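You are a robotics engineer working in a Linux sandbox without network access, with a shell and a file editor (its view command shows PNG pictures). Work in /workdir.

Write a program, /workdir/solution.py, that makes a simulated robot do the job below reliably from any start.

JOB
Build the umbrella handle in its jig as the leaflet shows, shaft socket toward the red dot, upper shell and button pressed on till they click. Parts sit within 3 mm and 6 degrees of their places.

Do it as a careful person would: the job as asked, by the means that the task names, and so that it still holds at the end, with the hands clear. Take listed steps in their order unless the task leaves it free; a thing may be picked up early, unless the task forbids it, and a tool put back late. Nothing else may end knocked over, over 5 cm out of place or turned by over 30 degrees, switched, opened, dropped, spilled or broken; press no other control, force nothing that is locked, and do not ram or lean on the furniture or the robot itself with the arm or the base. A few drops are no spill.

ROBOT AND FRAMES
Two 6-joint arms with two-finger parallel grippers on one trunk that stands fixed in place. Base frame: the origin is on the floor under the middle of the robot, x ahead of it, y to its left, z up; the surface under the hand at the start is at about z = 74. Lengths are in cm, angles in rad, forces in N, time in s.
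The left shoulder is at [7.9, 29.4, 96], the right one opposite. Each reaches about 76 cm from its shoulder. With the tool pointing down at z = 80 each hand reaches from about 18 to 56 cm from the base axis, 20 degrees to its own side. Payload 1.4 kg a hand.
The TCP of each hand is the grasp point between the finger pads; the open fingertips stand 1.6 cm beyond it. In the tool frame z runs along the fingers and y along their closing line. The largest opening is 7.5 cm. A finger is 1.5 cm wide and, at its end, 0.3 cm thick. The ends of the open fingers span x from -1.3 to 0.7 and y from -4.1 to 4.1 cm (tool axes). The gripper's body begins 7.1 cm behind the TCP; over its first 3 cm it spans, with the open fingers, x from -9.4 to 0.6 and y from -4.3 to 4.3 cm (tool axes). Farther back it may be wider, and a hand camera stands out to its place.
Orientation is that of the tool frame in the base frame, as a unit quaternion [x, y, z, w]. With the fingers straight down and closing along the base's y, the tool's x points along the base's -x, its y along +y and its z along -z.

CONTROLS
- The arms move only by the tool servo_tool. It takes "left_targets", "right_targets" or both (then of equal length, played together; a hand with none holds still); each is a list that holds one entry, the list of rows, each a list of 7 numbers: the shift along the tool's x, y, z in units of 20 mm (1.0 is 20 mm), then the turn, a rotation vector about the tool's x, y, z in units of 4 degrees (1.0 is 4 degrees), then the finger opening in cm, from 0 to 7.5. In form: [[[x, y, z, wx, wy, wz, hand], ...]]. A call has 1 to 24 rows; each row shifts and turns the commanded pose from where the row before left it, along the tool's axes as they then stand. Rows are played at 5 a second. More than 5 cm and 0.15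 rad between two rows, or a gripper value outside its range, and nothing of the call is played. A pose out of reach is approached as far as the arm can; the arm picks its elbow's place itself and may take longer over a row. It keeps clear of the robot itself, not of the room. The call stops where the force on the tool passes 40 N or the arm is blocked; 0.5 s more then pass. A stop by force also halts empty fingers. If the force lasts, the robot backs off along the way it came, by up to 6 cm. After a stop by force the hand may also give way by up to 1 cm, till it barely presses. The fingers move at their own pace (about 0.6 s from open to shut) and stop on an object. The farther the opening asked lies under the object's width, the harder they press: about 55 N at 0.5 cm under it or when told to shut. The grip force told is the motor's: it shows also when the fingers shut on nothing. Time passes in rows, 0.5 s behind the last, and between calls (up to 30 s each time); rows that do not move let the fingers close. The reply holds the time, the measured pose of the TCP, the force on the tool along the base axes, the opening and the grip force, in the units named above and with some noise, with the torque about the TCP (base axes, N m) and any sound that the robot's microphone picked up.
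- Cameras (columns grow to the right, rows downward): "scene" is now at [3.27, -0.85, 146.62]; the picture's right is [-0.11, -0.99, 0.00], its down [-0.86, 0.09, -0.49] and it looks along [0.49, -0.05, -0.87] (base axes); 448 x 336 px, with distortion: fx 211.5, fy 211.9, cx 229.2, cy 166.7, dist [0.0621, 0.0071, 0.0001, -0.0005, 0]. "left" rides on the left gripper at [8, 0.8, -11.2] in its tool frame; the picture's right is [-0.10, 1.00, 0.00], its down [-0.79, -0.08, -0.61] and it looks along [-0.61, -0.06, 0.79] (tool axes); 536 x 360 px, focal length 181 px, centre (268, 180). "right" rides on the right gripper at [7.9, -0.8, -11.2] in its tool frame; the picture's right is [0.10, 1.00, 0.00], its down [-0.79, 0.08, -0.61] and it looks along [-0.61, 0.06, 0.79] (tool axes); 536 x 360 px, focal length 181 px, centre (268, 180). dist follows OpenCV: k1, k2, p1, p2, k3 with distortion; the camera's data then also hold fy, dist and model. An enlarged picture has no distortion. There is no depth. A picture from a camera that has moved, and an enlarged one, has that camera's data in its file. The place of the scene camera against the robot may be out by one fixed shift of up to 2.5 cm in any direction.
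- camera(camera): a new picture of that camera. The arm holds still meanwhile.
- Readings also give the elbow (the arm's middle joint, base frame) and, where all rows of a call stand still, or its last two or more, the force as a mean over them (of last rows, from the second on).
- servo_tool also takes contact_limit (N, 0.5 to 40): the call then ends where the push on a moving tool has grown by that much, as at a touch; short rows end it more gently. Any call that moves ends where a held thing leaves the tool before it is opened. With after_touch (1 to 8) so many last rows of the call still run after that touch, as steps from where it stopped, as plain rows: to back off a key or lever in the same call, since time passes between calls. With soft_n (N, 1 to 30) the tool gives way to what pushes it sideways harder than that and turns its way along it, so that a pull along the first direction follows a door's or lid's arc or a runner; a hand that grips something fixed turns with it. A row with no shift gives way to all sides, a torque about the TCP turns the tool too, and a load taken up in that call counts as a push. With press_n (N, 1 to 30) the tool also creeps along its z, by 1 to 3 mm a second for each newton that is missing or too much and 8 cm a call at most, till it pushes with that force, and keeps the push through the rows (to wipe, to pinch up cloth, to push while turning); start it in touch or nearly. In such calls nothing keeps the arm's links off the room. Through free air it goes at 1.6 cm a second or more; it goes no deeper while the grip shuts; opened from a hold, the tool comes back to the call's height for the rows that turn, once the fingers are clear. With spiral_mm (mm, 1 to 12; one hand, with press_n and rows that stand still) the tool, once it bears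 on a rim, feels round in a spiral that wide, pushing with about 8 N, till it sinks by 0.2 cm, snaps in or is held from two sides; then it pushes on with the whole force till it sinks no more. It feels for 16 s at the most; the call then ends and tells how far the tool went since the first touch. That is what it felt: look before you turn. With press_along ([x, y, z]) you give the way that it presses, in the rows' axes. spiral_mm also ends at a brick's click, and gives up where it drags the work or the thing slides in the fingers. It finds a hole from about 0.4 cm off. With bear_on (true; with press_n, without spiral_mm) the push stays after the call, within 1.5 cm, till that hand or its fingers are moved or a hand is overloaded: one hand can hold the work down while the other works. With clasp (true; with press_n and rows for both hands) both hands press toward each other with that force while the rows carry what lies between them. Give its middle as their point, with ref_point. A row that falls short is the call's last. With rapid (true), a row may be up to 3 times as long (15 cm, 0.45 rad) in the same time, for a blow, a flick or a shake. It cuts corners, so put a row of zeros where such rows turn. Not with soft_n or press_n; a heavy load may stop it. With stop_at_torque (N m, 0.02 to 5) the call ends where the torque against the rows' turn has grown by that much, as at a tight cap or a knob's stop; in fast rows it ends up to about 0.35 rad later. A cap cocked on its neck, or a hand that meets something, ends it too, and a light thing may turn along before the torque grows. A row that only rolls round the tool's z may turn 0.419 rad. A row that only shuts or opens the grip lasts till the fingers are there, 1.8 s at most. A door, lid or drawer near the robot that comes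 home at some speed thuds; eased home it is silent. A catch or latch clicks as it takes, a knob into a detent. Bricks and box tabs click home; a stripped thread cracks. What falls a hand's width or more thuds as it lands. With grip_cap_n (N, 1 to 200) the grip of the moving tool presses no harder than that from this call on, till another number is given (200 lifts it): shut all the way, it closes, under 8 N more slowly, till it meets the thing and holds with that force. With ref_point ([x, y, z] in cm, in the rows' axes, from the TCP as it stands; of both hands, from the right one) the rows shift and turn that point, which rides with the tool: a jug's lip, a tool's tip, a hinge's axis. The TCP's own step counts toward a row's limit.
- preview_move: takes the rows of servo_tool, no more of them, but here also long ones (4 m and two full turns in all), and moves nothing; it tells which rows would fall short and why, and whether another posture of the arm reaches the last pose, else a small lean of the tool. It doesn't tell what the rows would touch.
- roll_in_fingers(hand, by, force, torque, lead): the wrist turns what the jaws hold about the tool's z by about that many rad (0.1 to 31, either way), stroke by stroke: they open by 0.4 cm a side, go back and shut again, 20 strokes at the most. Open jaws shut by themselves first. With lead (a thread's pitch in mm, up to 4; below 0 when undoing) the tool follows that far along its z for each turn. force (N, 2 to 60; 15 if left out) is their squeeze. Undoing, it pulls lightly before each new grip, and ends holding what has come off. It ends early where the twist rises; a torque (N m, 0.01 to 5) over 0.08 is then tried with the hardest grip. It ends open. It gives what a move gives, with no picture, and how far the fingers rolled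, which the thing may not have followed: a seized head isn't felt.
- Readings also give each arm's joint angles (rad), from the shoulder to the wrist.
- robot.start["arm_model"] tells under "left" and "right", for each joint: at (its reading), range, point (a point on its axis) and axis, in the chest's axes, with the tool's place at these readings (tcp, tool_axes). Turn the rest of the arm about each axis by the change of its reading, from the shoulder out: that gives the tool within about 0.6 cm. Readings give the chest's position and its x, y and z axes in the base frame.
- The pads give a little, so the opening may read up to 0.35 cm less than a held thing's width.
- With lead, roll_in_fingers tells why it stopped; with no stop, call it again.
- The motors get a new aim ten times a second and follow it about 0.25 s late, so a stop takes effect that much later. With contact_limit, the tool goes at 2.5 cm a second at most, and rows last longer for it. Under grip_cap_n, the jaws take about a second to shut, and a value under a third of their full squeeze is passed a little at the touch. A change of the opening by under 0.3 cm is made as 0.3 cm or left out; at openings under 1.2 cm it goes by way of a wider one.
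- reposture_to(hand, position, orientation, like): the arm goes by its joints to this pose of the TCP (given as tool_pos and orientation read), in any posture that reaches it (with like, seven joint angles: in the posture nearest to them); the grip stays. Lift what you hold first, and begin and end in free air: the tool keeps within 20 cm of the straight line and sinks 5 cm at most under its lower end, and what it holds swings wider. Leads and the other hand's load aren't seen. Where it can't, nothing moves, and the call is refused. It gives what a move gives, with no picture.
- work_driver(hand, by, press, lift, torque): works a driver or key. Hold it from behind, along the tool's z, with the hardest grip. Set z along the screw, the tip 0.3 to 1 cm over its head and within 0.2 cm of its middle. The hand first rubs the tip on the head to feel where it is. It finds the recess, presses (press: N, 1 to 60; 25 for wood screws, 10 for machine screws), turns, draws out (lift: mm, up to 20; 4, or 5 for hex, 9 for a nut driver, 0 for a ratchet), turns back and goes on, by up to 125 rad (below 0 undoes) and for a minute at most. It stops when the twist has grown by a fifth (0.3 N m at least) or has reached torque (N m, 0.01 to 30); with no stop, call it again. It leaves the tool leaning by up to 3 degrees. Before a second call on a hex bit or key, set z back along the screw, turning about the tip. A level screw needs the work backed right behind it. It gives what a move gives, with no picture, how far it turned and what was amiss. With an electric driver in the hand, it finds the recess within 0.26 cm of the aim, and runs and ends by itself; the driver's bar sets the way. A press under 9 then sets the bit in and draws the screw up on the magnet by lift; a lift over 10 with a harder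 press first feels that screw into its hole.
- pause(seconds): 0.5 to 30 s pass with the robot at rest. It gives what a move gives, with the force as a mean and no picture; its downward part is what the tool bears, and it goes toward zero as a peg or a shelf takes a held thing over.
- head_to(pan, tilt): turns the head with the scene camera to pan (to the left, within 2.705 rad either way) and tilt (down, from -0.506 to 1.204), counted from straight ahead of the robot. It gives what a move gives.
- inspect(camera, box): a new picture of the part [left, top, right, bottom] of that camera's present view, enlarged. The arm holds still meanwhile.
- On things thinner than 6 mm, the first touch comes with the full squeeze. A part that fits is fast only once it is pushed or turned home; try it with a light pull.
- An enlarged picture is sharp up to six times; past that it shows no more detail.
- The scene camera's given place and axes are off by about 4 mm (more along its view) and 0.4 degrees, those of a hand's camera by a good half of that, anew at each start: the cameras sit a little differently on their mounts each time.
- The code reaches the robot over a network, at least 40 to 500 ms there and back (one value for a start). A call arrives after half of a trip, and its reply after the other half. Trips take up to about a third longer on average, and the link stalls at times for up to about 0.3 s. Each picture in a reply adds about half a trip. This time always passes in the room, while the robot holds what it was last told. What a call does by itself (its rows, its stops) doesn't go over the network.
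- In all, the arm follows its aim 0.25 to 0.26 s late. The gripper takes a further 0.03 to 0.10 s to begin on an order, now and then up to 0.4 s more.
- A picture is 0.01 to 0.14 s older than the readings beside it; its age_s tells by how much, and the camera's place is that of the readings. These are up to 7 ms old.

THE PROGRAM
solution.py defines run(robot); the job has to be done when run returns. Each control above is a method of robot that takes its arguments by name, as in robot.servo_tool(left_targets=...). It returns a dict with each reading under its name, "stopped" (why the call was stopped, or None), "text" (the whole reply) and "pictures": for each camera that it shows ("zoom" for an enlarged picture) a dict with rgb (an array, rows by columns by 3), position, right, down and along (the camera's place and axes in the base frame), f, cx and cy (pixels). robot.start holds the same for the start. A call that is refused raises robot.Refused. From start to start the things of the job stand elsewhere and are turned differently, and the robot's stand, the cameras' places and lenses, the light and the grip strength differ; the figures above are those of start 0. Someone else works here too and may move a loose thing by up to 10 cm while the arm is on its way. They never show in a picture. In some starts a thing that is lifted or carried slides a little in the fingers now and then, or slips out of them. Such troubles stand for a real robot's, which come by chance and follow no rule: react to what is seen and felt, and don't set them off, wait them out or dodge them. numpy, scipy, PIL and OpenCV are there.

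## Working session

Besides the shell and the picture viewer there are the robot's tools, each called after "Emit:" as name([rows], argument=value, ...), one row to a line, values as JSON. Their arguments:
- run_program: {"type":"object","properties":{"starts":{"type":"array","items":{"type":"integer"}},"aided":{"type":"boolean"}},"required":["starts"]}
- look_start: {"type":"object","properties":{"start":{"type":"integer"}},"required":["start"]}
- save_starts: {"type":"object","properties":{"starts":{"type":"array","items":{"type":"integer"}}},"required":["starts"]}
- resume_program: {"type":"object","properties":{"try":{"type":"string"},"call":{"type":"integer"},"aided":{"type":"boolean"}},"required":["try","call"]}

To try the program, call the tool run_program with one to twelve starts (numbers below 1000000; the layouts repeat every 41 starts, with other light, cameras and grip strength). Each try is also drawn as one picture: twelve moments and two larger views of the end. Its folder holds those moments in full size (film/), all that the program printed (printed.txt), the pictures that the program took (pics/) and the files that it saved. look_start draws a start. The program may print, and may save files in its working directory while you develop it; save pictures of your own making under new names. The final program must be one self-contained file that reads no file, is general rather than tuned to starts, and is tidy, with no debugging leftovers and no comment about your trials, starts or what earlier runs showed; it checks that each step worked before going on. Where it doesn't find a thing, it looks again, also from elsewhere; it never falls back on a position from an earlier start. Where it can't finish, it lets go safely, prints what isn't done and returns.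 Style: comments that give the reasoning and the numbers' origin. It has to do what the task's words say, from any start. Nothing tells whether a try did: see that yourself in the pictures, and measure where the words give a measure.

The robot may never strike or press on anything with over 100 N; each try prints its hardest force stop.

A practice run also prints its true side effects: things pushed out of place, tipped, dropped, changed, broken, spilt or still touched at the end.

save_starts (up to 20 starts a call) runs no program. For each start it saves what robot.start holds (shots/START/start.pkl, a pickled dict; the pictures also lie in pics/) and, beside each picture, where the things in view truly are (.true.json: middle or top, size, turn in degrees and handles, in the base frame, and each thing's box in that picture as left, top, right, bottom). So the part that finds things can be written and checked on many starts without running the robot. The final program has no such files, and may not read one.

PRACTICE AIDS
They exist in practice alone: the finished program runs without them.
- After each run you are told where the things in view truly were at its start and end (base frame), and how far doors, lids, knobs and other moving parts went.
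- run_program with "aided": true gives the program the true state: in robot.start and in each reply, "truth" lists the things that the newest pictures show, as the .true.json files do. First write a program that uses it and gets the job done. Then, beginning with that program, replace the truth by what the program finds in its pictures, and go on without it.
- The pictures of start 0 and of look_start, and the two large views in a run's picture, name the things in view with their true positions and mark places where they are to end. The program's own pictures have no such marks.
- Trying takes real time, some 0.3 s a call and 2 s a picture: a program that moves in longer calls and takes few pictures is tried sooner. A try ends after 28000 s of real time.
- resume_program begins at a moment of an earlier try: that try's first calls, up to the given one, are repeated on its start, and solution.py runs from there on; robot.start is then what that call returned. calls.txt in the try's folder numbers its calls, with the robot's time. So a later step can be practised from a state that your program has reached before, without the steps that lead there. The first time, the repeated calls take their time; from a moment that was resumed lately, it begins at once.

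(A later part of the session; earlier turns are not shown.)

```bash
cd /workdir; cat src/20_shapes.py src/30_parts.py src/50_belief.py
```

```text
# ----------------------------------------------------------------------------
# Shapes: unions of convex prisms, some with prisms cut out of them
# ----------------------------------------------------------------------------

class Prism:
    """A convex outline drawn out from z0 to z1 in its own frame.

    bevel is the radius of its edges: one for all, or (bottom, top, upright).
    """

    def __init__(self, outline, z0, z1, frame=np.eye(4), bevel=0.0, cuts=()):
        outline = np.asarray(outline, float)
        self.bevel, self.cuts = np.broadcast_to(bevel, 3), cuts
        self.low, self.high = (apply(frame, np.c_[outline, np.full(len(outline), z)])
                               for z in (z0, z1))
        self.axis = frame[:3, 2]
        self.sides = np.cross(unit(np.roll(self.low, -1, 0) - self.low), self.axis)
        self.sides *= np.sign(self.sides[0] @ (self.low[0] - self.low.mean(0)))
        self.normals = np.vstack([self.sides, self.axis, -self.axis])
        self.offsets = np.sum(self.normals * np.vstack([self.low, self.high[0], self.low[0]]), 1)

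    def depth(self, points):
        """Distance outside the nearest face; negative inside."""
        out = (points @ self.normals.T - self.offsets).max(1)
        for cut in self.cuts:
            out = np.maximum(out, -cut.depth(points))
        return out

    def span(self, origin, rays):
        """Where each line origin + t * ray enters and leaves the uncut prism."""
        rate = rays @ self.normals.T
        rate[np.abs(rate) < 1e-9] = 1e-9
        t = (self.offsets - self.normals @ origin) / rate
        return np.where(rate < 0, t, -np.inf).max(1), np.where(rate > 0, t, np.inf).min(1)

    def first_hit(self, origin, rays):
        """The t at which each line first meets material, or infinity."""
        near, far = self.span(origin, rays)
        holes = [cut.span(origin, rays) for cut in self.cuts]
        for enter, leave in holes * len(holes):
            near = np.where((enter <= near + 1e-6) & (leave > near), leave, near)
        return np.where((near < far - 1e-5) & (far > 0), near, np.inf)

    def edge_rows(self, spacing):
        """Points along all edges, as rows [point, tangent, normal 1, normal 2, bevel]."""
        rows = []
        ring = np.roll(self.low, -1, 0) - self.low
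        ends = np.r_[0, np.cumsum(np.linalg.norm(ring, axis=1))]
        count = int(np.ceil(ends[-1] / spacing))
        for along in (np.arange(count) + 0.5) * ends[-1] / count:
            i = np.searchsorted(ends, along) - 1
            for rim, cap, bevel in zip((self.low, self.high), (-self.axis, self.axis), self.bevel):
                point = rim[i] + unit(ring[i]) * (along - ends[i])
                rows.append(np.r_[point, unit(ring[i]), self.sides[i], cap, bevel])
        count = int(np.ceil(np.linalg.norm(self.high[0] - self.low[0]) / spacing))
        for i, (low, high) in enumerate(zip(self.low, self.high)):
            for part in (np.arange(count) + 0.5) / count:
                rows.append(np.r_[low + part * (high - low), self.axis,
                                  self.sides[i - 1], self.sides[i], self.bevel[2]])
        return rows


def rectangle(x0, x1, y0, y1):
    return [(x0, y0), (x1, y0), (x1, y1), (x0, y1)]


def circle(x, y, radius, corners=32, start=0.0):
    angles = start + np.arange(corners) * 2 * np.pi / corners
    return np.c_[x + radius * np.cos(angles), y + radius * np.sin(angles)]


def rounded(half_x, half_y, radius):
    arcs = []
    for quarter, (sx, sy) in enumerate(((1, 1), (-1, 1), (-1, -1), (1, -1))):
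        angles = (quarter + np.linspace(0, 1, 7)) * np.pi / 2
        arcs.append(np.c_[sx * (half_x - radius) + radius * np.cos(angles),
                          sy * (half_y - radius) + radius * np.sin(angles)])
    return np.vstack(arcs)


def box(x0, x1, y0, y1, z0, z1, **more):
    return Prism(rectangle(*sorted((x0, x1)), *sorted((y0, y1))), z0, z1, **more)


class Shape:
    """A rigid body: tells which of its edges a camera sees and what it hides.

    trusted picks, from an array of points, those whose edges are good to measure by.
    """

    def __init__(self, prisms, spacing, trusted=lambda points: True):
        self.prisms = prisms
        self.corners = np.vstack([np.vstack([p.low, p.high]) for p in prisms])
        self.low, self.high = self.corners.min(0), self.corners.max(0)
        self.middle = (self.low + self.high) / 2
        self.radius = np.linalg.norm(self.corners - self.middle, axis=1).max()
        rows = np.array([row for p in prisms for q in (p, *p.cuts) for row in q.edge_rows(spacing)])
        point, tangent, one, two = (rows[:, i:i + 3] for i in (0, 3, 6, 9))
        # Faces that meet at under 25 degrees are facets of one round surface.
        smooth = np.sum(one * two, 1) > 0.9
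        # Of the four quarters round a true edge, one or three hold material;
        # edges that are buried or cut away fail this test.
        into_two, into_one = unit(np.cross(tangent, one)), unit(np.cross(tangent, two))
        into_two *= np.sign(np.sum(into_two * two, 1))[:, None]
        into_one *= np.sign(np.sum(into_one * one, 1))[:, None]
        signs = np.array([(-1, -1), (-1, 1), (1, -1), (1, 1)])
        full = np.array([self.depth(point + 0.01 * (a * into_one + b * into_two)) < 0
                         for a, b in signs]).T
        convex, concave = full.sum(1) == 1, full.sum(1) == 3
        outward = np.where(convex[:, None], -signs[full.argmax(1)], signs[full.argmin(1)])
        on_skin = (self.depth(point - 0.01 * one) < 0) & (self.depth(point + 0.01 * one) > 0)
        outward[smooth] = 1
        keep = np.where(smooth, on_skin, convex | concave) & trusted(point)
        self.point, self.tangent = point[keep], tangent[keep]
        self.one, self.two = (one * outward[:, :1])[keep], (two * outward[:, 1:])[keep]
        self.smooth, self.concave = smooth[keep], (concave & ~smooth)[keep]
        self.bevel = np.where(convex & ~smooth, rows[:, 12], 0)[keep]

    def depth(self, points):
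        return np.min([p.depth(points) for p in self.prisms], 0)

    def first_hit(self, origin, rays):
        return np.min([p.first_hit(origin, rays) for p in self.prisms], 0)

    def edges_from(self, eye):
        """The edge points seen from eye, their tangents, outward normals and kind."""
        sight = unit(eye - self.point)
        facing_one, facing_two = np.sum(self.one * sight, 1), np.sum(self.two * sight, 1)
        contour = ((facing_one > 0) != (facing_two > 0)) & ~self.concave
        crease = (np.minimum(facing_one, facing_two) > 0.15) & ~self.smooth
        take = contour | crease
        sight, contour, tangent = sight[take], contour[take], self.tangent[take]
        one, two, corner = self.one[take], self.two[take], self.point[take]
        middle = unit(one + two)
        across = unit(np.cross(tangent, sight))
        across *= np.where(np.sum(across * middle, 1) < 0, -1, 1)[:, None]
        # A rounded edge shows where its little cylinder turns away from the eye.
        axis = -(one + two) / (1 + np.sum(one * two, 1))[:, None]
        point = corner + self.bevel[take, None] * (axis + np.where(contour[:, None], across, middle))
        probe = corner + 0.02 * np.where(contour[:, None], across, middle)
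        hit = self.first_hit(eye, probe - eye)
        seen = hit > 0.995
        kind = np.where(contour, np.where(np.isinf(hit), OUTLINE, STEP), CREASE)
        return point[seen], tangent[seen], across[seen], kind[seen]


# An outline has the background behind it, a step more of the same body.
OUTLINE, STEP, CREASE = range(3)


# ----------------------------------------------------------------------------
# The things of the job. Sizes are those of the parts themselves, in cm. Each
# has z = 0 at its foot and +x toward the red dot once it is in its place.
# ----------------------------------------------------------------------------

TABLE = 74.0
# Frames that lay a prism's axis along x (outline in y, z) or y (outline in x, z).
ALONG_X = pose(np.array([[0, 0, 1], [1, 0, 0], [0, 1, 0]]))
ALONG_Y = pose(np.array([[1, 0, 0], [0, 0, 1], [0, 1, 0]]))

# Colours relative to the bare table's, which cancels light and colour cast:
# the middle and spread of log(red / green), log(blue / green), log(brightness).
BARE = (0, 0, 0), (0.02, 0.035, 0.25)
GREY = (-0.08, 0.14, -0.3), (0.035, 0.05, 0.3)
BLUE = (-0.5, 0.7, -0.8), (0.22, 0.2, 0.6)
CREAM = (0.015, -0.12, -0.15), (0.03, 0.05, 0.4)
BLACK = (-0.03, 0.08, -1.3), (0.08, 0.15, 0.3)
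YELLOW = (0.16, -0.95, -0.3), (0.08, 0.35, 0.4)
STEEL = (-0.035, 0.12, -0.35), (0.03, 0.05, 0.45)
WHITE = (-0.03, 0.12, 0.1), (0.03, 0.045, 0.3)
PAPER = (-0.025, 0.1, 0.2), (0.03, 0.04, 0.25)
RED = (0.85, 0.08, -0.8), (0.25, 0.2, 0.5)


class Part(Shape):
    """A shape with a name and colour; turns says how often it repeats about z (0: round).

    Turned end for end about x = pivot, it is most easily mistaken for itself.
    """

    def __init__(self, name, colour, prisms, spacing, turns=1, pivot=0.0, **more):
        super().__init__(prisms, spacing, **more)
        self.name, self.colour, self.turns = name, colour, turns
        self.twin = shift(2 * pivot) @ turn(z=np.pi)


def tube(x, outer, inner, z0, z1, **more):
    return Prism(circle(x, 0, outer), z0, z1, cuts=[Prism(circle(x, 0, inner), z0, z1)], **more)


def mirrored(x0, x1, y0, y1, z0, z1):
    return [box(x0, x1, side * y0, side * y1, z0, z1, bevel=0.04) for side in (1, -1)]


# The jig's z = 0 is the top of its plate. Its polished sides mirror the table,
# so only the edges from there up can be seen.
JIG_PLATE = 1.0
RED_DOT = (7.05, 1.25, 0.0)
JIG = Part('jig', GREY, [
    box(-8.48, 8.48, -3.56, 3.56, -0.09, -0.06),
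    box(4.68, 5.4, -1.2, 1.2, -0.08, 0.57, bevel=0.06),
    box(-6.8, -4.68, -1.2, 1.2, -0.08, 0.35, bevel=0.06),
    Prism(circle(*RED_DOT[:2], 0.5), -0.08, 0.02),
    Prism(circle(-7.33, 2.5, 0.54, 6, np.pi / 6), -0.08, 0.26),
    Prism(circle(7.33, -2.5, 0.54, 6, np.pi / 6), -0.08, 0.26),
    *mirrored(2.43, 3.59, 1.97, 2.59, -0.08, 0.76),
    *mirrored(-3.59, -2.43, 1.97, 2.59, -0.08, 0.76)], 0.2)

LOWER = Part('lower shell', BLUE, [
    Prism(rounded(4.6, 1.895, 0.7), 0, 1.37, bevel=(0.35, 0.08, 0), cuts=[
        Prism(rounded(4.35, 1.68, 0.57), 0.33, 1.37),
        box(-4.6, -4.35, -0.45, 0.45, 0.33, 1.37),
        box(4.35, 4.6, -0.75, 0.75, 0.68, 1.37)]),
    Prism(circle(-0.3, 0, 0.3, 24), 0.2, 2.38, bevel=0.12),
    box(-3.35, -3.1, -1.7, 1.7, 0.2, 1.09, bevel=0.05),
    box(-1.82, -1.57, -1.7, 1.7, 0.2, 1.09, bevel=0.05),
    *mirrored(-3.1, -1.82, 0.96, 1.15, 0.2, 1.09),
    *mirrored(-0.89, 0.29, 0.76, 0.95, 0.2, 1.67),
    *mirrored(1.66, 1.94, 0.8, 1.7, 0.2, 1.09),
    *mirrored(1.94, 4.19, 1.06, 1.24, 0.2, 1.09)], 0.15)

SOCKET = Part('shaft socket', CREAM, [
    box(-1.7, -1.3, -1, 1, 0, 2, bevel=0.08),
    box(0.055, 0.465, -1, 1, 0, 2, bevel=0.08),
    Prism(circle(0, 1, 0.705), -1.6, 1.71, ALONG_X, 0.08,
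          cuts=[Prism(circle(0, 1, 0.5), 0.5, 1.71, ALONG_X)])], 0.1, pivot=-0.62)

EYE = Part('strap eye', BLACK, [
    box(0.775, 1.57, -0.895, 0.895, 0, 0.98, bevel=0.08),
    box(-0.2, 0.9, -0.4, 0.4, 0, 0.97, bevel=0.08),
    tube(-0.68, 0.895, 0.435, 0, 0.97, bevel=0.08)], 0.1)

BLOCK = Part('lock block', YELLOW, [box(-0.595, 0.595, -0.897, 0.897, 0, 1.68, bevel=0.07)], 0.08, turns=2)

# The coil is taken as the tube that it winds round.
SPRING = Part('spring', STEEL, [tube(0, 0.506, 0.423, 0.02, 0.91, bevel=0.04)], 0.06, turns=0)

CATCH = Part('catch', WHITE, [
    box(-1.303, 0.303, -0.703, 0.703, 0.01, 1, bevel=0.055, cuts=[Prism(circle(-0.5, 0, 0.347, 24), 0, 1)]),
    Prism([(0.2, -0.535), (1.295, -0.205), (1.295, 0.205), (0.2, 0.535)], 0.01, 0.99, bevel=0.055)],
    0.08, pivot=-0.5)

UPPER = Part('upper shell', BLUE, [
    Prism(rounded(4.6, 1.89, 0.68), 0.05, 1.6, bevel=(0.05, 0.37, 0), cuts=[
        Prism(rounded(4.37, 1.67, 0.5), 0, 1.37),
        box(4.37, 4.6, -0.74, 0.74, 0, 0.71)]),
    tube(-0.3, 1.21, 0.93, 1.4, 2.0, bevel=0.02)], 0.15)

BUTTON = Part('button', RED, [Prism(circle(0, 0, 0.894), 0.04, 1.13, bevel=(0.08, 0.1, 0))], 0.08, turns=0)

# The leaflet is an A3 sheet on a stand; its frame is the middle of its lower edge.
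LEAFLET = Part('leaflet', PAPER, [Prism([(0, 0), (19.3, 0), (15.2, 26.3)], -21.2, 21.2, ALONG_X)], 0.5,
               trusted=lambda p: p[:, 1] < 0.58 * p[:, 2] + 0.1)


def finger(side):
    """One finger in tool axes, moved so that its pad lies in y = 0."""
    flip = np.diag([1, side, 1, 1.0])
    back = Prism([(-0.5, 1.6), (-2.62, -1), (-4.8, -3), (-9.4, -6), (-9.4, 1.6)], 0, 3.1, flip @ ALONG_Y)
    blade = [(0, 1.6), (0.283, 1.6), (0.763, -1.09), (0.763, -6.5), (0, -6.5)]
    root = [(0, -1.09), (0.763, -1.09), (3.025, -6.5), (0, -6.5)]
    prisms = [Prism(outline, -9.4, 0.6, flip @ ALONG_X, cuts=[back]) for outline in (blade, root)]
    # Only the tip and the straight front are modelled closely enough to measure by.
    return Shape(prisms, 0.08, lambda p: (p[:, 2] > -1) | ((p[:, 2] > -2.6) & (p[:, 0] > 0)))


FINGERS = {side: finger(side) for side in (1, -1)}

# ----------------------------------------------------------------------------
# Belief: one Kalman filter over the arms' errors, the cameras and all things
# ----------------------------------------------------------------------------

class Belief:
    """Holds the joint covariance of its members' errors."""

    def __init__(self):
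        self.members, self.covariance = [], np.zeros((0, 0))

    def enrol(self, member, spread):
        old = len(self.covariance)
        self.members.append(member)
        self.covariance = np.pad(self.covariance, (0, len(spread)))
        self.loosen(slice(old, old + len(spread)), spread)
        return slice(old, old + len(spread))

    def loosen(self, slot, spread, keep=1.0):
        """Keeps a share of the errors in a slot, and adds new ones."""
        self.covariance[slot] *= keep
        self.covariance[:, slot] *= keep
        self.covariance[slot, slot] += np.diag(np.square(spread))

    def relate(self, base, frame):
        """The pose of frame in base, and how it changes with all errors."""
        (base_pose, base_slope), (frame_pose, frame_slope) = base.locate(), frame.locate()
        where = inverse(base_pose) @ frame_pose
        return where, frame_slope - adjoint(inverse(where)) @ base_slope

    def expect(self, base, frame):
        """The pose of frame in base, with its covariance."""
        where, slope = self.relate(base, frame)
        return where, slope @ self.covariance @ slope.T + 1e-7 * np.eye(6)

    def accept(self, base, frame, fit, slack=0.0):
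        """Takes over a fit that began from expect(base, frame), its covariance widened by slack."""
        expected, prior = self.expect(base, frame)
        gain = self.covariance @ self.relate(base, frame)[1].T @ np.linalg.inv(prior)
        share = prior @ np.linalg.inv(prior + slack)
        target = expected @ nudge(share @ between(expected, fit.pose))
        self.covariance -= gain @ share @ (prior + slack - fit.covariance) @ (gain @ share).T
        self.covariance = (self.covariance + self.covariance.T) / 2
        # Repeated, because a first correction may be too large to be linear.
        for _ in range(3):
            step = gain @ between(self.relate(base, frame)[0], target)
            for member in self.members:
                member.correct(step[member.slot])


class Frame:
    """Something that keeps an uncertain pose in a parent frame (None: the robot's base)."""

    def __init__(self, belief, parent=None, local=np.eye(4), spread=np.zeros(6)):
        self.belief, self.parent, self.local = belief, parent, local
        self.slot = belief.enrol(self, spread)

    def locate(self):
        where, slope = np.eye(4), np.zeros((6, len(self.belief.covariance)))
        if self.parent:
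            where, slope = self.parent.locate()
        slope = adjoint(inverse(self.local)) @ slope
        slope[:, self.slot] += np.eye(6)
        return where @ self.local, slope

    @property
    def pose(self):
        return self.parent.pose @ self.local if self.parent else self.local

    def correct(self, step):
        self.local = self.local @ nudge(step)

    def loosen(self, spread):
        self.belief.loosen(self.slot, spread)

    def restart(self, parent, local, spread):
        """Forgets what was known of it."""
        self.parent, self.local = parent, local
        self.belief.loosen(self.slot, spread, keep=0.0)

    def turn_over(self, change):
        """Takes other axes on the same body."""
        self.local = self.local @ change
        carry = np.eye(len(self.belief.covariance))
        carry[self.slot, self.slot] = adjoint(inverse(change))
        self.belief.covariance = carry @ self.belief.covariance @ carry.T

    def hand_over(self, parent):
        """Moves with a new parent from now on, from where it is."""
        self.local, slope = self.belief.relate(parent, self)
        change = np.eye(slope.shape[1])
        change[self.slot] = slope
        self.parent, self.belief.covariance = parent, change @ self.belief.covariance @ change.T
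```

```bash
cd /workdir; cat dev/hooks.py; cat sm.sh lg.sh; cat dev/rp.py dev/ck.py; cp -r src bak/src_6
```

```text
# ======================= DEBUG HOOKS (development only) =======================
import sys as _sys, time as _time, traceback as _tb, pickle as _pk, os as _os
np.set_printoptions(precision=3, suppress=True, linewidth=220)
_LOG = open('log.txt', 'w')
_S = dict(n=0, calls=0, clock=0.0, truth={}, reply=None, img=0)
_os.makedirs('ov', exist_ok=True)
def _log(*a):
    print(f"[{_S['calls']:4d} {_S['clock']:7.1f}]", *a, file=_LOG); _LOG.flush()
class _Proxy:
    def __init__(s, r): s._r = r; s.start = r.start; s.Refused = r.Refused
    def __getattr__(s, name):
        f = getattr(s._r, name)
        def g(**k):
            rep = f(**k); _S['calls'] += 1; _S['reply'] = rep
            _S['clock'] = rep.get('clock', _S['clock'])
            if rep.get('truth'):
                tr = rep['truth']
                _S['truth'].update(tr if isinstance(tr, dict) else {t['name']: t for t in tr})
            if name != 'inspect':
                opt = {a: b for a, b in k.items() if 'targets' not in a}
                side = 'left' if 'left_targets' in k else 'right'
                extra = [l for l in rep['text'].splitlines() if any(w in l.lower() for w in ('sound', 'click', 'thud', 'stop', 'short', 'slid', 'left the', 'heard', 'crack'))]
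                if opt or rep['stopped'] or extra or _S.get('verbose'):
                    _log('   ', name, side, opt, 'STOP' if rep['stopped'] else '', rep['stopped'] or '', extra, 'pos', rep.get(side + '_tool_pos'), 'F', rep.get(side + '_mean force', rep.get(side + '_ft_force')), 'gap', rep.get(side + '_finger_gap'), rep.get(side + '_gripper_force'))
            return rep
        return g
def _bgr(pic, g=180): return np.ascontiguousarray(np.clip(pic.colours * np.array([1.05, 1, .82]) * g, 0, 255).astype(np.uint8)[:, :, ::-1])
def _crop(pic, shape, T, T0, others=(), size=360, txt='', pad=1.35):
    c = pic.project(apply(T, shape.middle)); r = pad * shape.radius * pic.f / T[2, 3] + 6; s = size / (2 * r)
    A = np.array([[s, 0, size / 2 - s * c[0]], [0, s, size / 2 - s * c[1]]]); im = cv2.warpAffine(_bgr(pic), A, (size, size), flags=cv2.INTER_CUBIC)
    e = Edges(pic, shape, T, others)
    for (u, v), o in zip(e.pixels * s + A[:, 2], e.outline): cv2.circle(im, (int(round(u)), int(round(v))), 1 if size > 500 else 0, (0, 255, 0) if o else (255, 0, 255), -1)
    for i, t in enumerate(txt.split('\n')): cv2.putText(im, t, (2, 12 + 14 * i), 0, 0.42, (0, 255, 255), 1)
    return im
def _truth(part):
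    for n, t in _S['truth'].items():
        if part.name in n: return t
def _terr(thing):
    t = _truth(thing.part)
    if not t: return ''
    c = apply(thing.pose, thing.part.corners); m = (c.min(0) + c.max(0)) / 2
    return f"est-true {m - t['centre']}"
_search_near = search_near
def search_near(picture, part, expected, covariance, slack, others=()):
    fit = _search_near(picture, part, expected, covariance, slack, others); _S['fit'] = (fit, expected, covariance + slack, others); return fit
_observe = Room.observe
def _obs(self, camera, picture, thing, *a, **k):
    _S['fit'] = None
    good = _observe(self, camera, picture, thing, *a, **k)
    if _S['fit'] is None:
        _log('observe', camera.name, thing.part.name, 'no picture'); return good
    fit, exp, cov, others = _S['fit']; off = between(exp, fit.pose); _S['img'] += 1
    m = off @ np.linalg.solve(cov, off)
    _log(f"#{_S['img']:03d} {camera.name:5s} {thing.part.name:12s} {'ok ' if good else 'BAD'} sup {fit.support:.2f} col {fit.colour:.2f} share {fit.share:.2f} chi {m:5.1f} d {fit.pose[2,3]:.0f} off {off[:3]} {np.degrees(off[3:]).round(1)}", _terr(thing) if _S.get('terr') else '')
    name = f"ov/{_S['img']:03d}"
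    cv2.imwrite(name + '.jpg', _crop(picture, thing.part, fit.pose, exp, others, txt=f"#{_S['img']} {camera.name} {thing.part.name} {'ok' if good else 'BAD'}\nsup {fit.support:.2f} col {fit.colour:.2f} chi {m:.0f}"), [1, 92])
    names = {id(v): k for k, v in globals().items() if isinstance(v, Shape)}; names.update({id(v): k for k, v in FINGERS.items()})
    _pk.dump(dict(col=np.float16(picture.colours), f=picture.f, c=picture.centre, part=names[id(thing.part)], exp=exp, cov=cov, fit=fit.pose, cam=camera.pose, camname=camera.name, good=good,
                  others=[(names[id(s)], w) for s, w in others], truth=dict(_S['truth'])), open(name + '.pkl', 'wb'))
    return good
Room.observe = _obs
_watch = Job.watch
def _wt(self, arm, step):
    r = _watch(self, arm, step); T = inverse(self.room.seat_of(step)) @ self.things[step.part].pose
    _log('   watch rel', T[:3, 3], np.degrees(rot_vector(T[:3, :3])).round(1)); return r
Job.watch = _wt
def _wrap(cls, name, show=lambda *a, **k: ''):
    f = getattr(cls, name, None)
    if f is None: return
    def g(*a, **k):
        _log('>>', name, show(*a, **k)); t0 = _time.process_time()
        try: r = f(*a, **k)
        except Trouble as e:
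            _log('<< TROUBLE in', name, e); raise
        if isinstance(r, (bool, np.bool_)): _log('<<', name, r)
        return r
    setattr(cls, name, g)
def _desc(*a, **k):
    out = []
    for x in a[1:]:
        if isinstance(x, Step): out.append(x.part.name)
        elif isinstance(x, Part): out.append(x.name)
        elif isinstance(x, Thing): out.append(x.part.name)
        elif isinstance(x, Arm): out.append(x.side)
        elif isinstance(x, Camera): out.append(x.name)
        elif isinstance(x, Hold): out.append(f'{x.arm.side} w{x.width} {"grip" if x.grip else "LOOSE"} pitch {np.degrees(np.arctan2(-x.hand[2,0],-x.hand[2,2])):.0f} cost {x.cost:.1f}')
        elif isinstance(x, np.ndarray) and x.shape == (4, 4): out.append(str(x[:3, 3].round(1)))
    return ' '.join(out)
for _c, _ns in ((Room, 'calibrate travel find find_on_jig take_overview is_reversed'), (Planner, 'plan'), (Job, ' '.join(n for n in vars(Job) if not n.startswith('_') and not n.startswith('rate') and n not in ('seat_of', 'steer', 'watch', 'sweep', 'press', 'seating', 'check_hold', 'misfit', 'sight', 'lower', 'advance', 'settle') and callable(getattr(Job, n))))):
    for _n in _ns.split(): _wrap(_c, _n, _desc)
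_misfit = Job.misfit
def _mf(self, step):
    r = _misfit(self, step); T = inverse(self.room.seat_of(step)) @ self.things[step.part].pose
    _log('   misfit', step.part.name, round(r, 2), T[:3, 3], np.degrees(rot_vector(T[:3, :3])).round(1)); return r
Job.misfit = _mf
_lower = Job.lower
def _lw(self, *a, **k):
    r = _lower(self, *a, **k); _log('<< lower', round(r, 2)); return r
Job.lower = _lw
_sweep = Job.sweep
def _sw(arm, sight):
    z = arm.reading[2, 3]; r = _sweep(arm, sight); _log('   sweep', r, round(arm.reading[2, 3] - z, 2)); return r
Job.sweep = staticmethod(_sw)
_glide = Arm.glide
def _gl(self, aim, *a, **k):
    r = _glide(self, aim, *a, **k); rep = _S['reply']
    d = (self.reading - self.aim)[:3, 3]; job = _S.get('job'); rel = ''
    if self.held and job:
        st = [s for s in STEPS if s.part is self.held.part][0]; T = inverse(job.room.seat_of(st)) @ self.held.pose
        if np.linalg.norm(T[:3, 3]) < 6: rel = f'rel {T[:3,3]} {np.degrees(rot_vector(T[:3,:3])).round(1)}'
    _log(' gl', self.side[0], self.pose[:3, 3].round(2), 'r-a', d.round(2), 'dq', np.int32((self.joints - self.chain.solve(self.aim[None], self.joints)[0][0]) * 1e3), 'F', rep.get(self.side + '_mean force'), 'gap', self.gap, rel)
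    return r
Arm.glide = _gl
_grip = Arm.grip
def _gr(self, opening, **k):
    a = self.reading; r = _grip(self, opening, **k); _log(' grip', round(opening, 2), 'gap', self.gap, 'moved', (self.reading - a)[:3, 3]); return r
Arm.grip = _gr
_snap = Room.snap
def _sn(self, camera, *a):
    b = camera.parent.reading; r = _snap(self, camera, *a); d = between(b, camera.parent.reading)
    if np.linalg.norm(d[:3]) > 0.05 or np.linalg.norm(d[3:]) > 0.005: _log(' crept', d[:3], np.degrees(d[3:]).round(2))
    return r
Room.snap = _sn
_fit_part = fit_part
def fit_part(*a, **k):
    f = _fit_part(*a, **k)
    if _sys._getframe(1).f_code.co_name == '<genexpr>' and _sys._getframe(2).f_code.co_name == 'is_reversed': _log('   way', a[1].name, round(f.support, 2))
    return f
_init = Job.__init__
def _ini(self, *a): _init(self, *a); _S['job'] = self
Job.__init__ = _ini
def _named():
    d = {k: v for k, v in globals().items() if isinstance(v, (Shape, type)) and not k.startswith('_') and k != 'Rotation'}
    d.update({f'F{k}': v for k, v in FINGERS.items()}); d.update({f'S{i}': v for i, v in enumerate(STEPS)})
    d.update({f'G{i}_{j}': g for i, v in enumerate(STEPS) for j, g in enumerate(v.grips)})
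    d['robot'] = _S['proxy']; return d
def _checkpoint(job, tag):
    ids = {id(v): k for k, v in _named().items()}
    class P(_pk.Pickler):
        def persistent_id(s, o): return ids.get(id(o))
    if job.room.overview is not None: job.room.overview.cache = {}
    with open(f"ck_{tag}_{_S['calls']}.pkl", 'wb') as f: P(f).dump((job, _S['calls'], _S['img']))
    _log('CHECKPOINT', tag, _S['calls'])
def _restore(path):
    d = _named()
    class U(_pk.Unpickler):
        def persistent_load(s, k): return d[k]
    job, _S['calls'], _S['img'] = U(open(path, 'rb')).load(); _S['job'] = job; return job
_install = Job.install
def _inst(self, step):
    _checkpoint(self, STEPS.index(step)); return _install(self, step)
Job.install = _inst
_run = run
def run(robot):
    t0 = _time.time()
    _S['proxy'] = _Proxy(robot)
    try: globals().get('_custom', _run)(_S['proxy'])
    except Exception as e:
        _log(_tb.format_exc()); print('EXC', repr(e)[:200])
    print('calls', _S['calls'], 'clock', round(_S['clock']), 'real', round(_time.time() - t0), 'cpu', round(_time.process_time()))
#!/bin/sh
# sm.sh RUN : one line per notable event
for d in /workdir/runs/$1*; do echo "== $(basename $d)"; grep -E 'TROUBLE in (pick|place|set_down|check_seat|search|push_home|draw_near|review|survey|travel)|>> (set_down|draw_near|push_home|search)|<< lower [^0]|<< lower 0\.[1-9]|sweep|check_seat False|STOP|thud|CHECKPOINT|snap' $d/log.txt | sed -E 's/^\[ *([0-9]+) +([0-9]+)\.[0-9]\] */\1 /; s/CHECKPOINT ([0-9]+) .*/|\1|/; s/<< |>> |TROUBLE in //g; s/servo_tool (l|r)[a-z]* \{\} +\[.heard: ([a-z]+).*F \[[^,]*,[^,]*, ([-0-9]+).*/\2@\3N/' | cut -c1-110 | tr '\n' ';' | sed -E 's/;([0-9]+) \|/\n\1 |/g'; echo; done
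#!/bin/sh
# lg.sh RUN from-regex nlines [grep -v pattern]
d=$(ls -d /workdir/runs/$1* | head -1)
awk "/$2/,0" $d/log.txt | grep -v -E "${4:-XXXX}" | sed -E 's/dq \[[^]]*\]//; s/  */ /g; s/\[ /[/g; s/ \]/]/g; s/([0-9]\.[0-9][0-9])[0-9]/\1/g; s/([^0-9])0\./\1./g; s/ share / sh /' | cut -c1-170 | head -${3:-60}
class F:
    def __init__(s,p): s.p='/workdir/src/'+p; s.s=open(s.p).read()
    def __call__(s,a,b):
        assert s.s.count(a)==1,(a,s.s.count(a)); s.s=s.s.replace(a,b); open(s.p,'w').write(s.s)
import sys, os, glob, importlib.util
os.chdir('/workdir/tmp'); sys.path.insert(0,'/workdir')
import solution as S
from solution import *
import numpy as np, cv2
class Dummy:
    class Refused(Exception): pass
S._S['proxy']=Dummy()
def ck(run,tag):
    d=sorted(glob.glob('/workdir/runs/'+run))[-1]
    f=sorted(glob.glob(f'{d}/ck_{tag}_*.pkl'),key=lambda f:int(f.split('_')[-1][:-4]))[0]
    return S._restore(f)
def chart(job,path='/workdir/tmp/a.png',marks=()):
    room=job.room; view=TableView(room.overview,room.scene.pose,room.level)
    im=np.dstack([view.lay_out(room.overview.colours[...,i],0) for i in (2,1,0)]); im=np.uint8(np.clip(im*np.array([.82,1,1.05])*170,0,255))
    def outline(m,c):
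        cs,_=cv2.findContours(np.uint8(m),cv2.RETR_LIST,cv2.CHAIN_APPROX_NONE); cv2.drawContours(im,cs,-1,c,1)
    outline(room.free>0,(0,255,0)); outline(room.clutter<=0,(0,0,255)); outline(room.inland>0,(255,255,0))
    for t in room.things.values():
        if t.seen: outline(TableView.distance_to(t.part,t.pose)<=0,(255,0,255))
    im=im[::-1,::-1][:,120:680]
    return np.ascontiguousarray(im)
```

```bash
cd /workdir; cat src/40_vision.py
```

```text
# ----------------------------------------------------------------------------
# Vision: finds a shape by its edges and colour, and fits its pose to the edges
# ----------------------------------------------------------------------------

# Brightness and two colour differences; colour counts double, as shadows have none.
CHANNELS = np.float32([[1 / 3, 1 / 3, 1 / 3], [1.41, 0, -1.41], [0.82, -1.63, 0.82]])

# Added to all pixel values, so that the grain in black does not pass for colour.
DARK = 4.0


def sample(image, pixels):
    pixels = np.float32(pixels)
    shape = pixels.shape[:-1] + image.shape[2:]
    pixels = pixels.reshape(len(pixels), -1, 2)
    return cv2.remap(image, pixels, None, cv2.INTER_LINEAR,
                     borderMode=cv2.BORDER_REPLICATE).reshape(shape)


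def blur(image, sigma):
    return cv2.GaussianBlur(image, (0, 0), sigma)


class Picture:
    """A picture without distortion, its colours divided by the bare table's."""

    def __init__(self, colours, f, centre):
        self.colours, self.f, self.centre = np.float32(colours), f, np.asarray(centre, float)
        self.size = np.array(colours.shape[1::-1])
        self.smooth = blur(self.colours, 0.7)
        self.tone = self.smooth @ CHANNELS.T
        self.cache = {}

    def project(self, points):
        # centre counts from the picture's corner, pixel numbers from a pixel's middle.
        return self.f * points[..., :2] / np.maximum(points[..., 2:], 0.1) + self.centre - 0.5

    def rays(self, pixels):
        flat = (np.asarray(pixels) + 0.5 - self.centre) / self.f
        return np.concatenate([flat, np.ones_like(flat[..., :1])], -1)

    def holds(self, pixels, margin=3):
        return np.all((pixels > margin) & (pixels < self.size - 1 - margin), -1)

    def shrunk(self, scale):
        """The picture made smaller by about this factor, in steps of root two."""
        step = int(round(-2 * np.log2(scale)))
        if step <= 0:
            return self
        if step not in self.cache:
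            scale = 2 ** (-step / 2)
            small = cv2.resize(self.colours, None, fx=scale, fy=scale, interpolation=cv2.INTER_AREA)
            self.cache[step] = Picture(small, self.f * scale, self.centre * scale)
        return self.cache[step]

    def likeness(self, colour):
        """For each pixel, from 0 to 1, how well it has this colour."""
        if colour not in self.cache:
            red, green, blue = np.moveaxis(np.log(self.smooth), 2, 0)
            found = np.dstack([red - green, blue - green, np.log(self.tone[..., 0])])
            off = np.sum(((found - np.float32(colour[0])) / np.float32(colour[1])) ** 2, 2)
            self.cache[colour] = 1 / (1 + (off / 4) ** 2)
        return self.cache[colour]

    def colourful(self):
        """1 where the colour is much stronger than any on the table, floor or paper."""
        return np.float32(np.linalg.norm(self.tone[..., 1:], axis=2) > 0.5 * self.tone[..., 0])

    def grain(self):
        """Edges as vectors at twice their normal's angle, of length 1 where they are plain."""
        if 'grain' not in self.cache:
            dx, dy = (cv2.Sobel(self.tone, -1, *order) / 8 for order in ((1, 0), (0, 1)))
            xx, xy, yy = (np.sum(a * b, 2) for a, b in ((dx, dx), (dx, dy), (dy, dy)))
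            # A step of 2.5 % of the table's brightness a pixel counts half, less in the dark.
            full = xx + yy + 0.025 ** 2 * self.tone[..., 0]
            self.cache['grain'] = blur(np.dstack([(xx - yy) / full, 2 * xy / full]), 0.7)
        return self.cache['grain']


class Edges:
    """The edge points of a shape at a pose (in camera axes) that show in a picture.

    others lists (shape, pose) of what may stand in front of it.
    """

    def __init__(self, picture, shape, where, others=()):
        points, tangents, outward, kinds = shape.edges_from(inverse(where)[:3, 3])
        pixels = picture.project(apply(where, points))
        along = unit(picture.project(apply(where, points + 0.01 * tangents)) - pixels)
        normals = along[:, ::-1] * (1, -1)
        out = picture.project(apply(where, points + 0.01 * outward)) - pixels
        normals *= np.where(np.sum(normals * out, 1) < 0, -1, 1)[:, None]
        depth = apply(where, points)[:, 2]
        keep = picture.holds(pixels) & (depth > 1)
        # Edges that something in front covers or nearly touches would mislead.
        for other, other_where in others:
            back = inverse(other_where)
            for aside in (-2.5, 2.5):
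                rays = picture.rays(pixels + aside * normals) * depth[:, None]
                keep &= other.first_hit(back[:3, 3], rays @ back[:3, :3].T) > 0.998
        self.points, self.pixels, self.normals = points[keep], pixels[keep], normals[keep]
        self.outline = kinds[keep] == OUTLINE
        # Creases show only by shading, so they count less.
        self.weights = np.where(kinds[keep] == CREASE, 0.4, 1.0)
        self.count, self.share = len(self.points), np.mean(keep) if len(keep) else 0.0


def image_motion(picture, where, points):
    """How each point's pixel moves with a small motion of the shape: n x 2 x 6."""
    seen = apply(where, points)
    by_shift = np.zeros((len(points), 2, 3))
    by_shift[:, 0, 0] = by_shift[:, 1, 1] = 1
    by_shift[:, :, 2] = -seen[:, :2] / seen[:, 2:]
    by_shift = picture.f / seen[:, 2, None, None] * by_shift @ where[:3, :3]
    return np.concatenate([by_shift, np.cross(points[:, None], by_shift)], 2)


def coarse_view(picture, shape, where):
    """The picture at a size where the shape is 20 to 60 pixels in radius, by its own size."""
    return picture.shrunk(20 * shape.radius ** 0.5 * where[2, 3] / (picture.f * shape.radius))


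def slide(picture, part, where, reach, others=(), on_table=False):
    """Slides the part's edges over the picture by up to reach cm: the best score and pose.

    The score adds how well edges run along the part's and how the colour
    changes across its outline, each from 0 to 1.
    """
    edges = Edges(picture, part, where, others)
    if edges.count < 15 or not edges.outline.any():
        return -1.0, where
    low = np.floor(edges.pixels.min(0)).astype(int) - 3
    high = np.ceil(edges.pixels.max(0)).astype(int) + 4
    kernel = np.zeros((*(high - low)[::-1], 4), np.float32)

    def mark(pixels, channel, values):
        np.add.at(kernel[..., channel], tuple((np.round(pixels).astype(int) - low).T[::-1]), values)

    nx, ny = edges.normals.T
    weights = edges.weights / edges.weights.sum()
    mark(edges.pixels, 0, weights * (nx * nx - ny * ny))
    mark(edges.pixels, 1, weights * 2 * nx * ny)
    rim, out = edges.pixels[edges.outline], edges.normals[edges.outline]
    mark(rim - 1.5 * out, 2, 0.6 / len(rim))
    mark(rim + 2.0 * out, 2, -0.3 / len(rim))
    mark(rim + 3.0 * out, 3, 0.4 * on_table / len(rim))
    layers = [*np.moveaxis(picture.grain(), 2, 0), picture.likeness(part.colour), picture.likeness(BARE)]
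    room = int(np.ceil(reach * picture.f / where[2, 3]))
    start, end = np.maximum(low - room, 0), np.minimum(high + room, picture.size)
    area = np.dstack([layer[start[1]:end[1], start[0]:end[0]] for layer in layers])
    area = np.pad(area, [*zip((start - low + room)[::-1], (high + room - end)[::-1]), (0, 0)])
    scores = cv2.matchTemplate(area, kernel, cv2.TM_CCORR)
    # A slight pull toward the expected place settles ties.
    steps = np.arange(-room, room + 1)
    scores -= 0.05 * (steps[:, None] ** 2 + steps ** 2) / room ** 2
    row, column = np.unravel_index(scores.argmax(), scores.shape)
    middle = apply(where, part.middle)
    moved = picture.rays(picture.project(middle) + (steps[column], steps[row]))
    return scores[row, column], pose(rot(np.cross(unit(middle), unit(moved)))) @ where


def find_edges(picture, edges, reach, colour=None):
    """Looks across each edge point for the likeliest edge: its offset in pixels and strength."""
    steps = np.arange(-reach - 2, reach + 2.01, 0.5)
    lines = edges.pixels[:, None] + steps[:, None] * edges.normals[:, None]
    along = edges.normals[:, None, ::-1] * (1.5, -1.5)
    tone = sum(sample(picture.tone, lines + side * along) for side in (-1, 0, 1)) / 3
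    slope = np.linalg.norm(tone[:, 3:] - tone[:, :-3], axis=2) / 1.5
    strength = (slope / np.sqrt(tone[:, 3:, 0] + tone[:, :-3, 0]) * 1.4)[:, 1:-1]
    places = (steps[3:] + steps[:-3])[1:-1] / 2
    peaks = (slope[:, 1:-1] >= slope[:, :-2]) & (slope[:, 1:-1] > slope[:, 2:])
    merit = peaks * np.sqrt(strength) * np.exp(-0.5 * (places / (0.7 * reach)) ** 2)
    if colour:
        like = sample(picture.likeness(colour), lines)
        merit *= 0.4 + edges.outline[:, None] * np.maximum(like[:, :-5] - like[:, 5:], 0)
    each, best = np.arange(len(merit)), merit.argmax(1)
    before, at, after = (slope[each, best + i] for i in range(3))
    offset = places[best] + 0.25 * (before - after) / np.minimum(before - 2 * at + after, -1e-9)
    return np.clip(offset, -reach - 1, reach + 1), strength[each, best] * peaks[each, best]


class Fit:
    """The pose that best agrees with the edges in some pictures and with what was expected.

    views lists (picture, shape, its pose in the fitted frame, others in front).
    pose and covariance are the result; support is the share of the edges that
    were found where they should be, and colour how much of the rim has the part's.
    """

    def __init__(self, views, start, expected, covariance, reaches):
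        self.pose, self.covariance = start, covariance
        self.support = self.colour = self.share = 0.0
        belief = np.linalg.inv(covariance)
        for reach in reaches:
            found = [self.measure(*view, reach) for view in views]
            if min(edges.count for edges, _, _ in found) < 15:
                self.support = 0.0
                return
            for width in np.maximum(0.7 * reach * 0.7 ** np.arange(4), 0.8):
                rows = [self.compare(view[0], view[2], *more) for view, more in zip(views, found)]
                motion, miss, weights, clear = (np.concatenate(column) for column in zip(*rows))
                # Neighbouring edge points share their errors: a view counts as
                # about 15 separate points, each good to half a pixel at best.
                trust = weights * clear / (1 + (miss / width) ** 2) ** 2
                trust *= 15 * len(views) / weights.sum() / (0.6 * width) ** 2
                normal = motion.T @ (motion * trust[:, None]) + belief
                pull = motion.T @ (trust * miss) + belief @ between(self.pose, expected)
                self.pose = self.pose @ nudge(np.linalg.solve(normal, pull))
        self.covariance = np.linalg.inv(normal)
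        self.support = np.average(clear * (np.abs(miss) < 1.3), weights=weights)
        picture, shape, edges = *views[0][:2], found[0][0]
        self.share = edges.share
        if isinstance(shape, Part) and edges.outline.any():
            inside = (edges.pixels - 2 * edges.normals)[edges.outline]
            self.colour = sample(picture.likeness(shape.colour), inside).mean()

    def measure(self, picture, shape, offset, others, reach):
        edges = Edges(picture, shape, self.pose @ offset, others)
        if edges.count == 0:
            return edges, None, None
        shifts, strength = find_edges(picture, edges, reach, getattr(shape, 'colour', None))
        # Grain makes slopes of up to about 0.8 % of the table's brightness a pixel.
        clear = np.clip((strength - 0.008) / 0.012, 0, 1)
        return edges, edges.pixels + shifts[:, None] * edges.normals, clear

    def compare(self, picture, offset, edges, targets, clear):
        points = apply(offset, edges.points)
        motion = np.einsum('ni,nij->nj', edges.normals, image_motion(picture, self.pose, points))
        miss = np.sum((targets - picture.project(apply(self.pose, points))) * edges.normals, 1)
        return motion, miss, edges.weights, clear


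def fit_part(picture, part, start, expected, covariance, others=()):
    """Fits from a start that slide gave, whose pixels may be larger than the picture's."""
    coarse = picture.f / coarse_view(picture, part, start).f
    reaches = [r for r in (12, 8, 5) if r < 3.5 * coarse] + [3, 2, 2]
    return Fit([(picture, part, np.eye(4), others)], start, expected, covariance, reaches)


def search_near(picture, part, expected, covariance, slack, others):
    """Searches what the covariance allows, up to three standard deviations, and fits with slack added."""
    small = coarse_view(picture, part, expected)
    root = np.linalg.cholesky(covariance)
    motion = image_motion(small, expected, part.corners) @ root
    drift = motion.mean(0)
    # The two ways in which the outline may change most, other than by sliding.
    _, sizes, ways = np.linalg.svd((motion - drift).reshape(-1, 6) / len(motion) ** 0.5, False)
    counts = np.minimum(4, (2.5 * sizes[:2] / 1.5).astype(int))
    grids = [np.arange(-count, count + 1) * 2.5 / (count + 0.5) for count in counts]
    reach = (3 * np.linalg.norm(drift, 2) + 2) * expected[2, 3] / small.f
    tries = []
    for steps in itertools.product(*grids):
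        score, where = slide(small, part, expected @ nudge(root @ (steps @ ways[:2])), reach, others)
        tries.append((score - 0.01 * np.dot(steps, steps), where))
    tries.sort(key=lambda entry: -entry[0])
    fits = [fit_part(picture, part, where, expected, covariance + slack, others) for _, where in tries[:2]]
    return max(fits, key=lambda fit: fit.support)


def commonest_colour(rgb):
    """The colour round which most of these pixels cluster."""
    logs = np.log(np.reshape(rgb, (-1, 3)) + DARK)
    logs = np.c_[logs[:, 0] - logs[:, 1], logs[:, 2] - logs[:, 1], logs[:, 1]]
    middle = np.median(logs, 0)
    for width in np.repeat([0.08, 0.04, 0.025], 4):
        weights = np.exp(-0.5 * np.sum(((logs - middle) / (width, width, 0.25)) ** 2, 1))
        middle = np.average(logs, 0, weights + 1e-12)
    return np.exp(middle[2] + np.array([middle[0], 0, middle[1]]))


def stitch(tiles):
    """Joins enlargements from one camera place into one picture: rgb, f and centre."""
    f = max(tile['f'] for tile in tiles)
    corners = [f * (np.array(corner) - (tile['cx'], tile['cy'])) / tile['f']
               for tile in tiles for corner in ((0, 0), tile['rgb'].shape[1::-1])]
    centre, size = -np.min(corners, 0), np.ptp(corners, axis=0).astype(int)
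    total = np.full((*size[::-1], 4), 1e-6, np.float32)
    for tile in tiles:
        # Exposure differs from tile to tile, so they fade into each other.
        weight = np.outer(*(np.bartlett(n + 2)[1:-1] for n in tile['rgb'].shape[:2]))[..., None]
        scale = f / tile['f']
        offset = centre - 0.5 + scale * (0.5 - np.array([tile['cx'], tile['cy']]))
        total += cv2.warpAffine(np.float32(np.dstack([tile['rgb'] * weight, weight])),
                                np.c_[scale * np.eye(2), offset], tuple(size))
    return total[..., :3] / total[..., 3:], f, centre


class TableView:
    """A picture laid out on a grid over the table; camera is its pose in the base frame."""

    CELL = 0.2
    GRID = np.dstack(np.meshgrid(np.arange(10, 90, CELL), np.arange(-80, 80, CELL), indexing='ij'))

    def __init__(self, picture, camera, level):
        self.picture, self.camera, self.level = picture, camera, level
        self.bare = self.lay_out(picture.likeness(BARE), 0)

    @classmethod
    def lookup(cls, chart, points):
        cells = np.round((points[:, :2] - cls.GRID[0, 0]) / cls.CELL).astype(int)
        return chart[tuple(np.clip(cells, 0, np.array(chart.shape) - 1).T)]

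    def lay_out(self, image, height):
        """What the image shows over each cell at this height above the table."""
        points = np.dstack([self.GRID, np.full(self.GRID.shape[:2], self.level + height)])
        pixels = self.picture.project(apply(inverse(self.camera), points))
        return sample(image, pixels) * self.picture.holds(pixels)

    @classmethod
    def distance_to(cls, shape, where):
        """For each cell, how far it is from the ground that a shape covers."""
        cells = np.int32((apply(where, shape.corners)[:, 1::-1] - cls.GRID[0, 0, ::-1]) / cls.CELL)
        outside = cv2.fillConvexPoly(np.ones(cls.GRID.shape[:2], np.uint8), cv2.convexHull(cells), 0)
        return cv2.distanceTransform(outside, cv2.DIST_L2, 5) * cls.CELL

    def blobs(self, part, allowed, on_table, count=5):
        """Places where a patch has the part's colour and size, and on the table has bare top round it."""
        like = self.lay_out(self.picture.likeness(part.colour), part.high[2] * 0.6)
        size = part.radius / self.CELL
        merit = (blur(like, 0.4 * size) - blur(like, size)) * allowed
        if on_table:
            merit *= blur(self.bare, size + 4)
        places = []
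        while len(places) < count and merit.max() > 0.005:
            places.append(self.GRID[np.unravel_index(merit.argmax(), merit.shape)])
            merit[np.linalg.norm(self.GRID - places[-1], axis=2) < 0.7 * part.radius + 0.5] = 0
        return places

    def search(self, part, rests, allowed, others=(), on_table=True):
        """The best match of the part in one of its resting poses: score, pose and which rest."""
        back = inverse(self.camera)
        places, best = self.blobs(part, allowed, on_table), (0.0, None, None)
        for rest in rests:
            tries = []
            turns = part.turns if rest[2, 2] > 0.9 else 1
            # Turned in steps that move the rim by about 4 pixels of the coarse view.
            count = int(28 * part.radius ** 0.5 / turns) if turns else 1
            for place, yaw in itertools.product(places, np.arange(count) * 2 * np.pi / count / max(turns, 1)):
                guess = back @ shift(*place, self.level) @ turn(z=yaw) @ rest
                small = coarse_view(self.picture, part, guess)
                tries.append(slide(small, part, guess, 0.4 + 0.3 * part.radius, others, on_table))
            starts = [where for _, where in sorted(tries, key=lambda entry: -entry[0])[:4]]
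            for where in starts + [where @ part.twin for where in starts[:2] if part.turns == 1]:
                # The camera's distance from it may be out by 3 %; on the table it lies flat.
                sight = np.r_[unit(inverse(where)[:3, 3]), 0, 0, 0] * 0.03 * where[2, 3]
                upright = np.r_[0, 0, 0, (self.camera @ where)[2, :3]] * 0.2
                covariance = (np.diag(np.repeat([0.3, 0.02 if on_table else 0.25], 3)) ** 2
                              + np.outer(sight, sight) + np.outer(upright, upright))
                fit = fit_part(self.picture, part, where, where, covariance, others)
                small = coarse_view(self.picture, part, where)
                score = slide(small, part, fit.pose, 0.05, others, on_table)[0] * fit.support
                if score > best[0]:
                    best = score, self.camera @ fit.pose, rest
        return best
```

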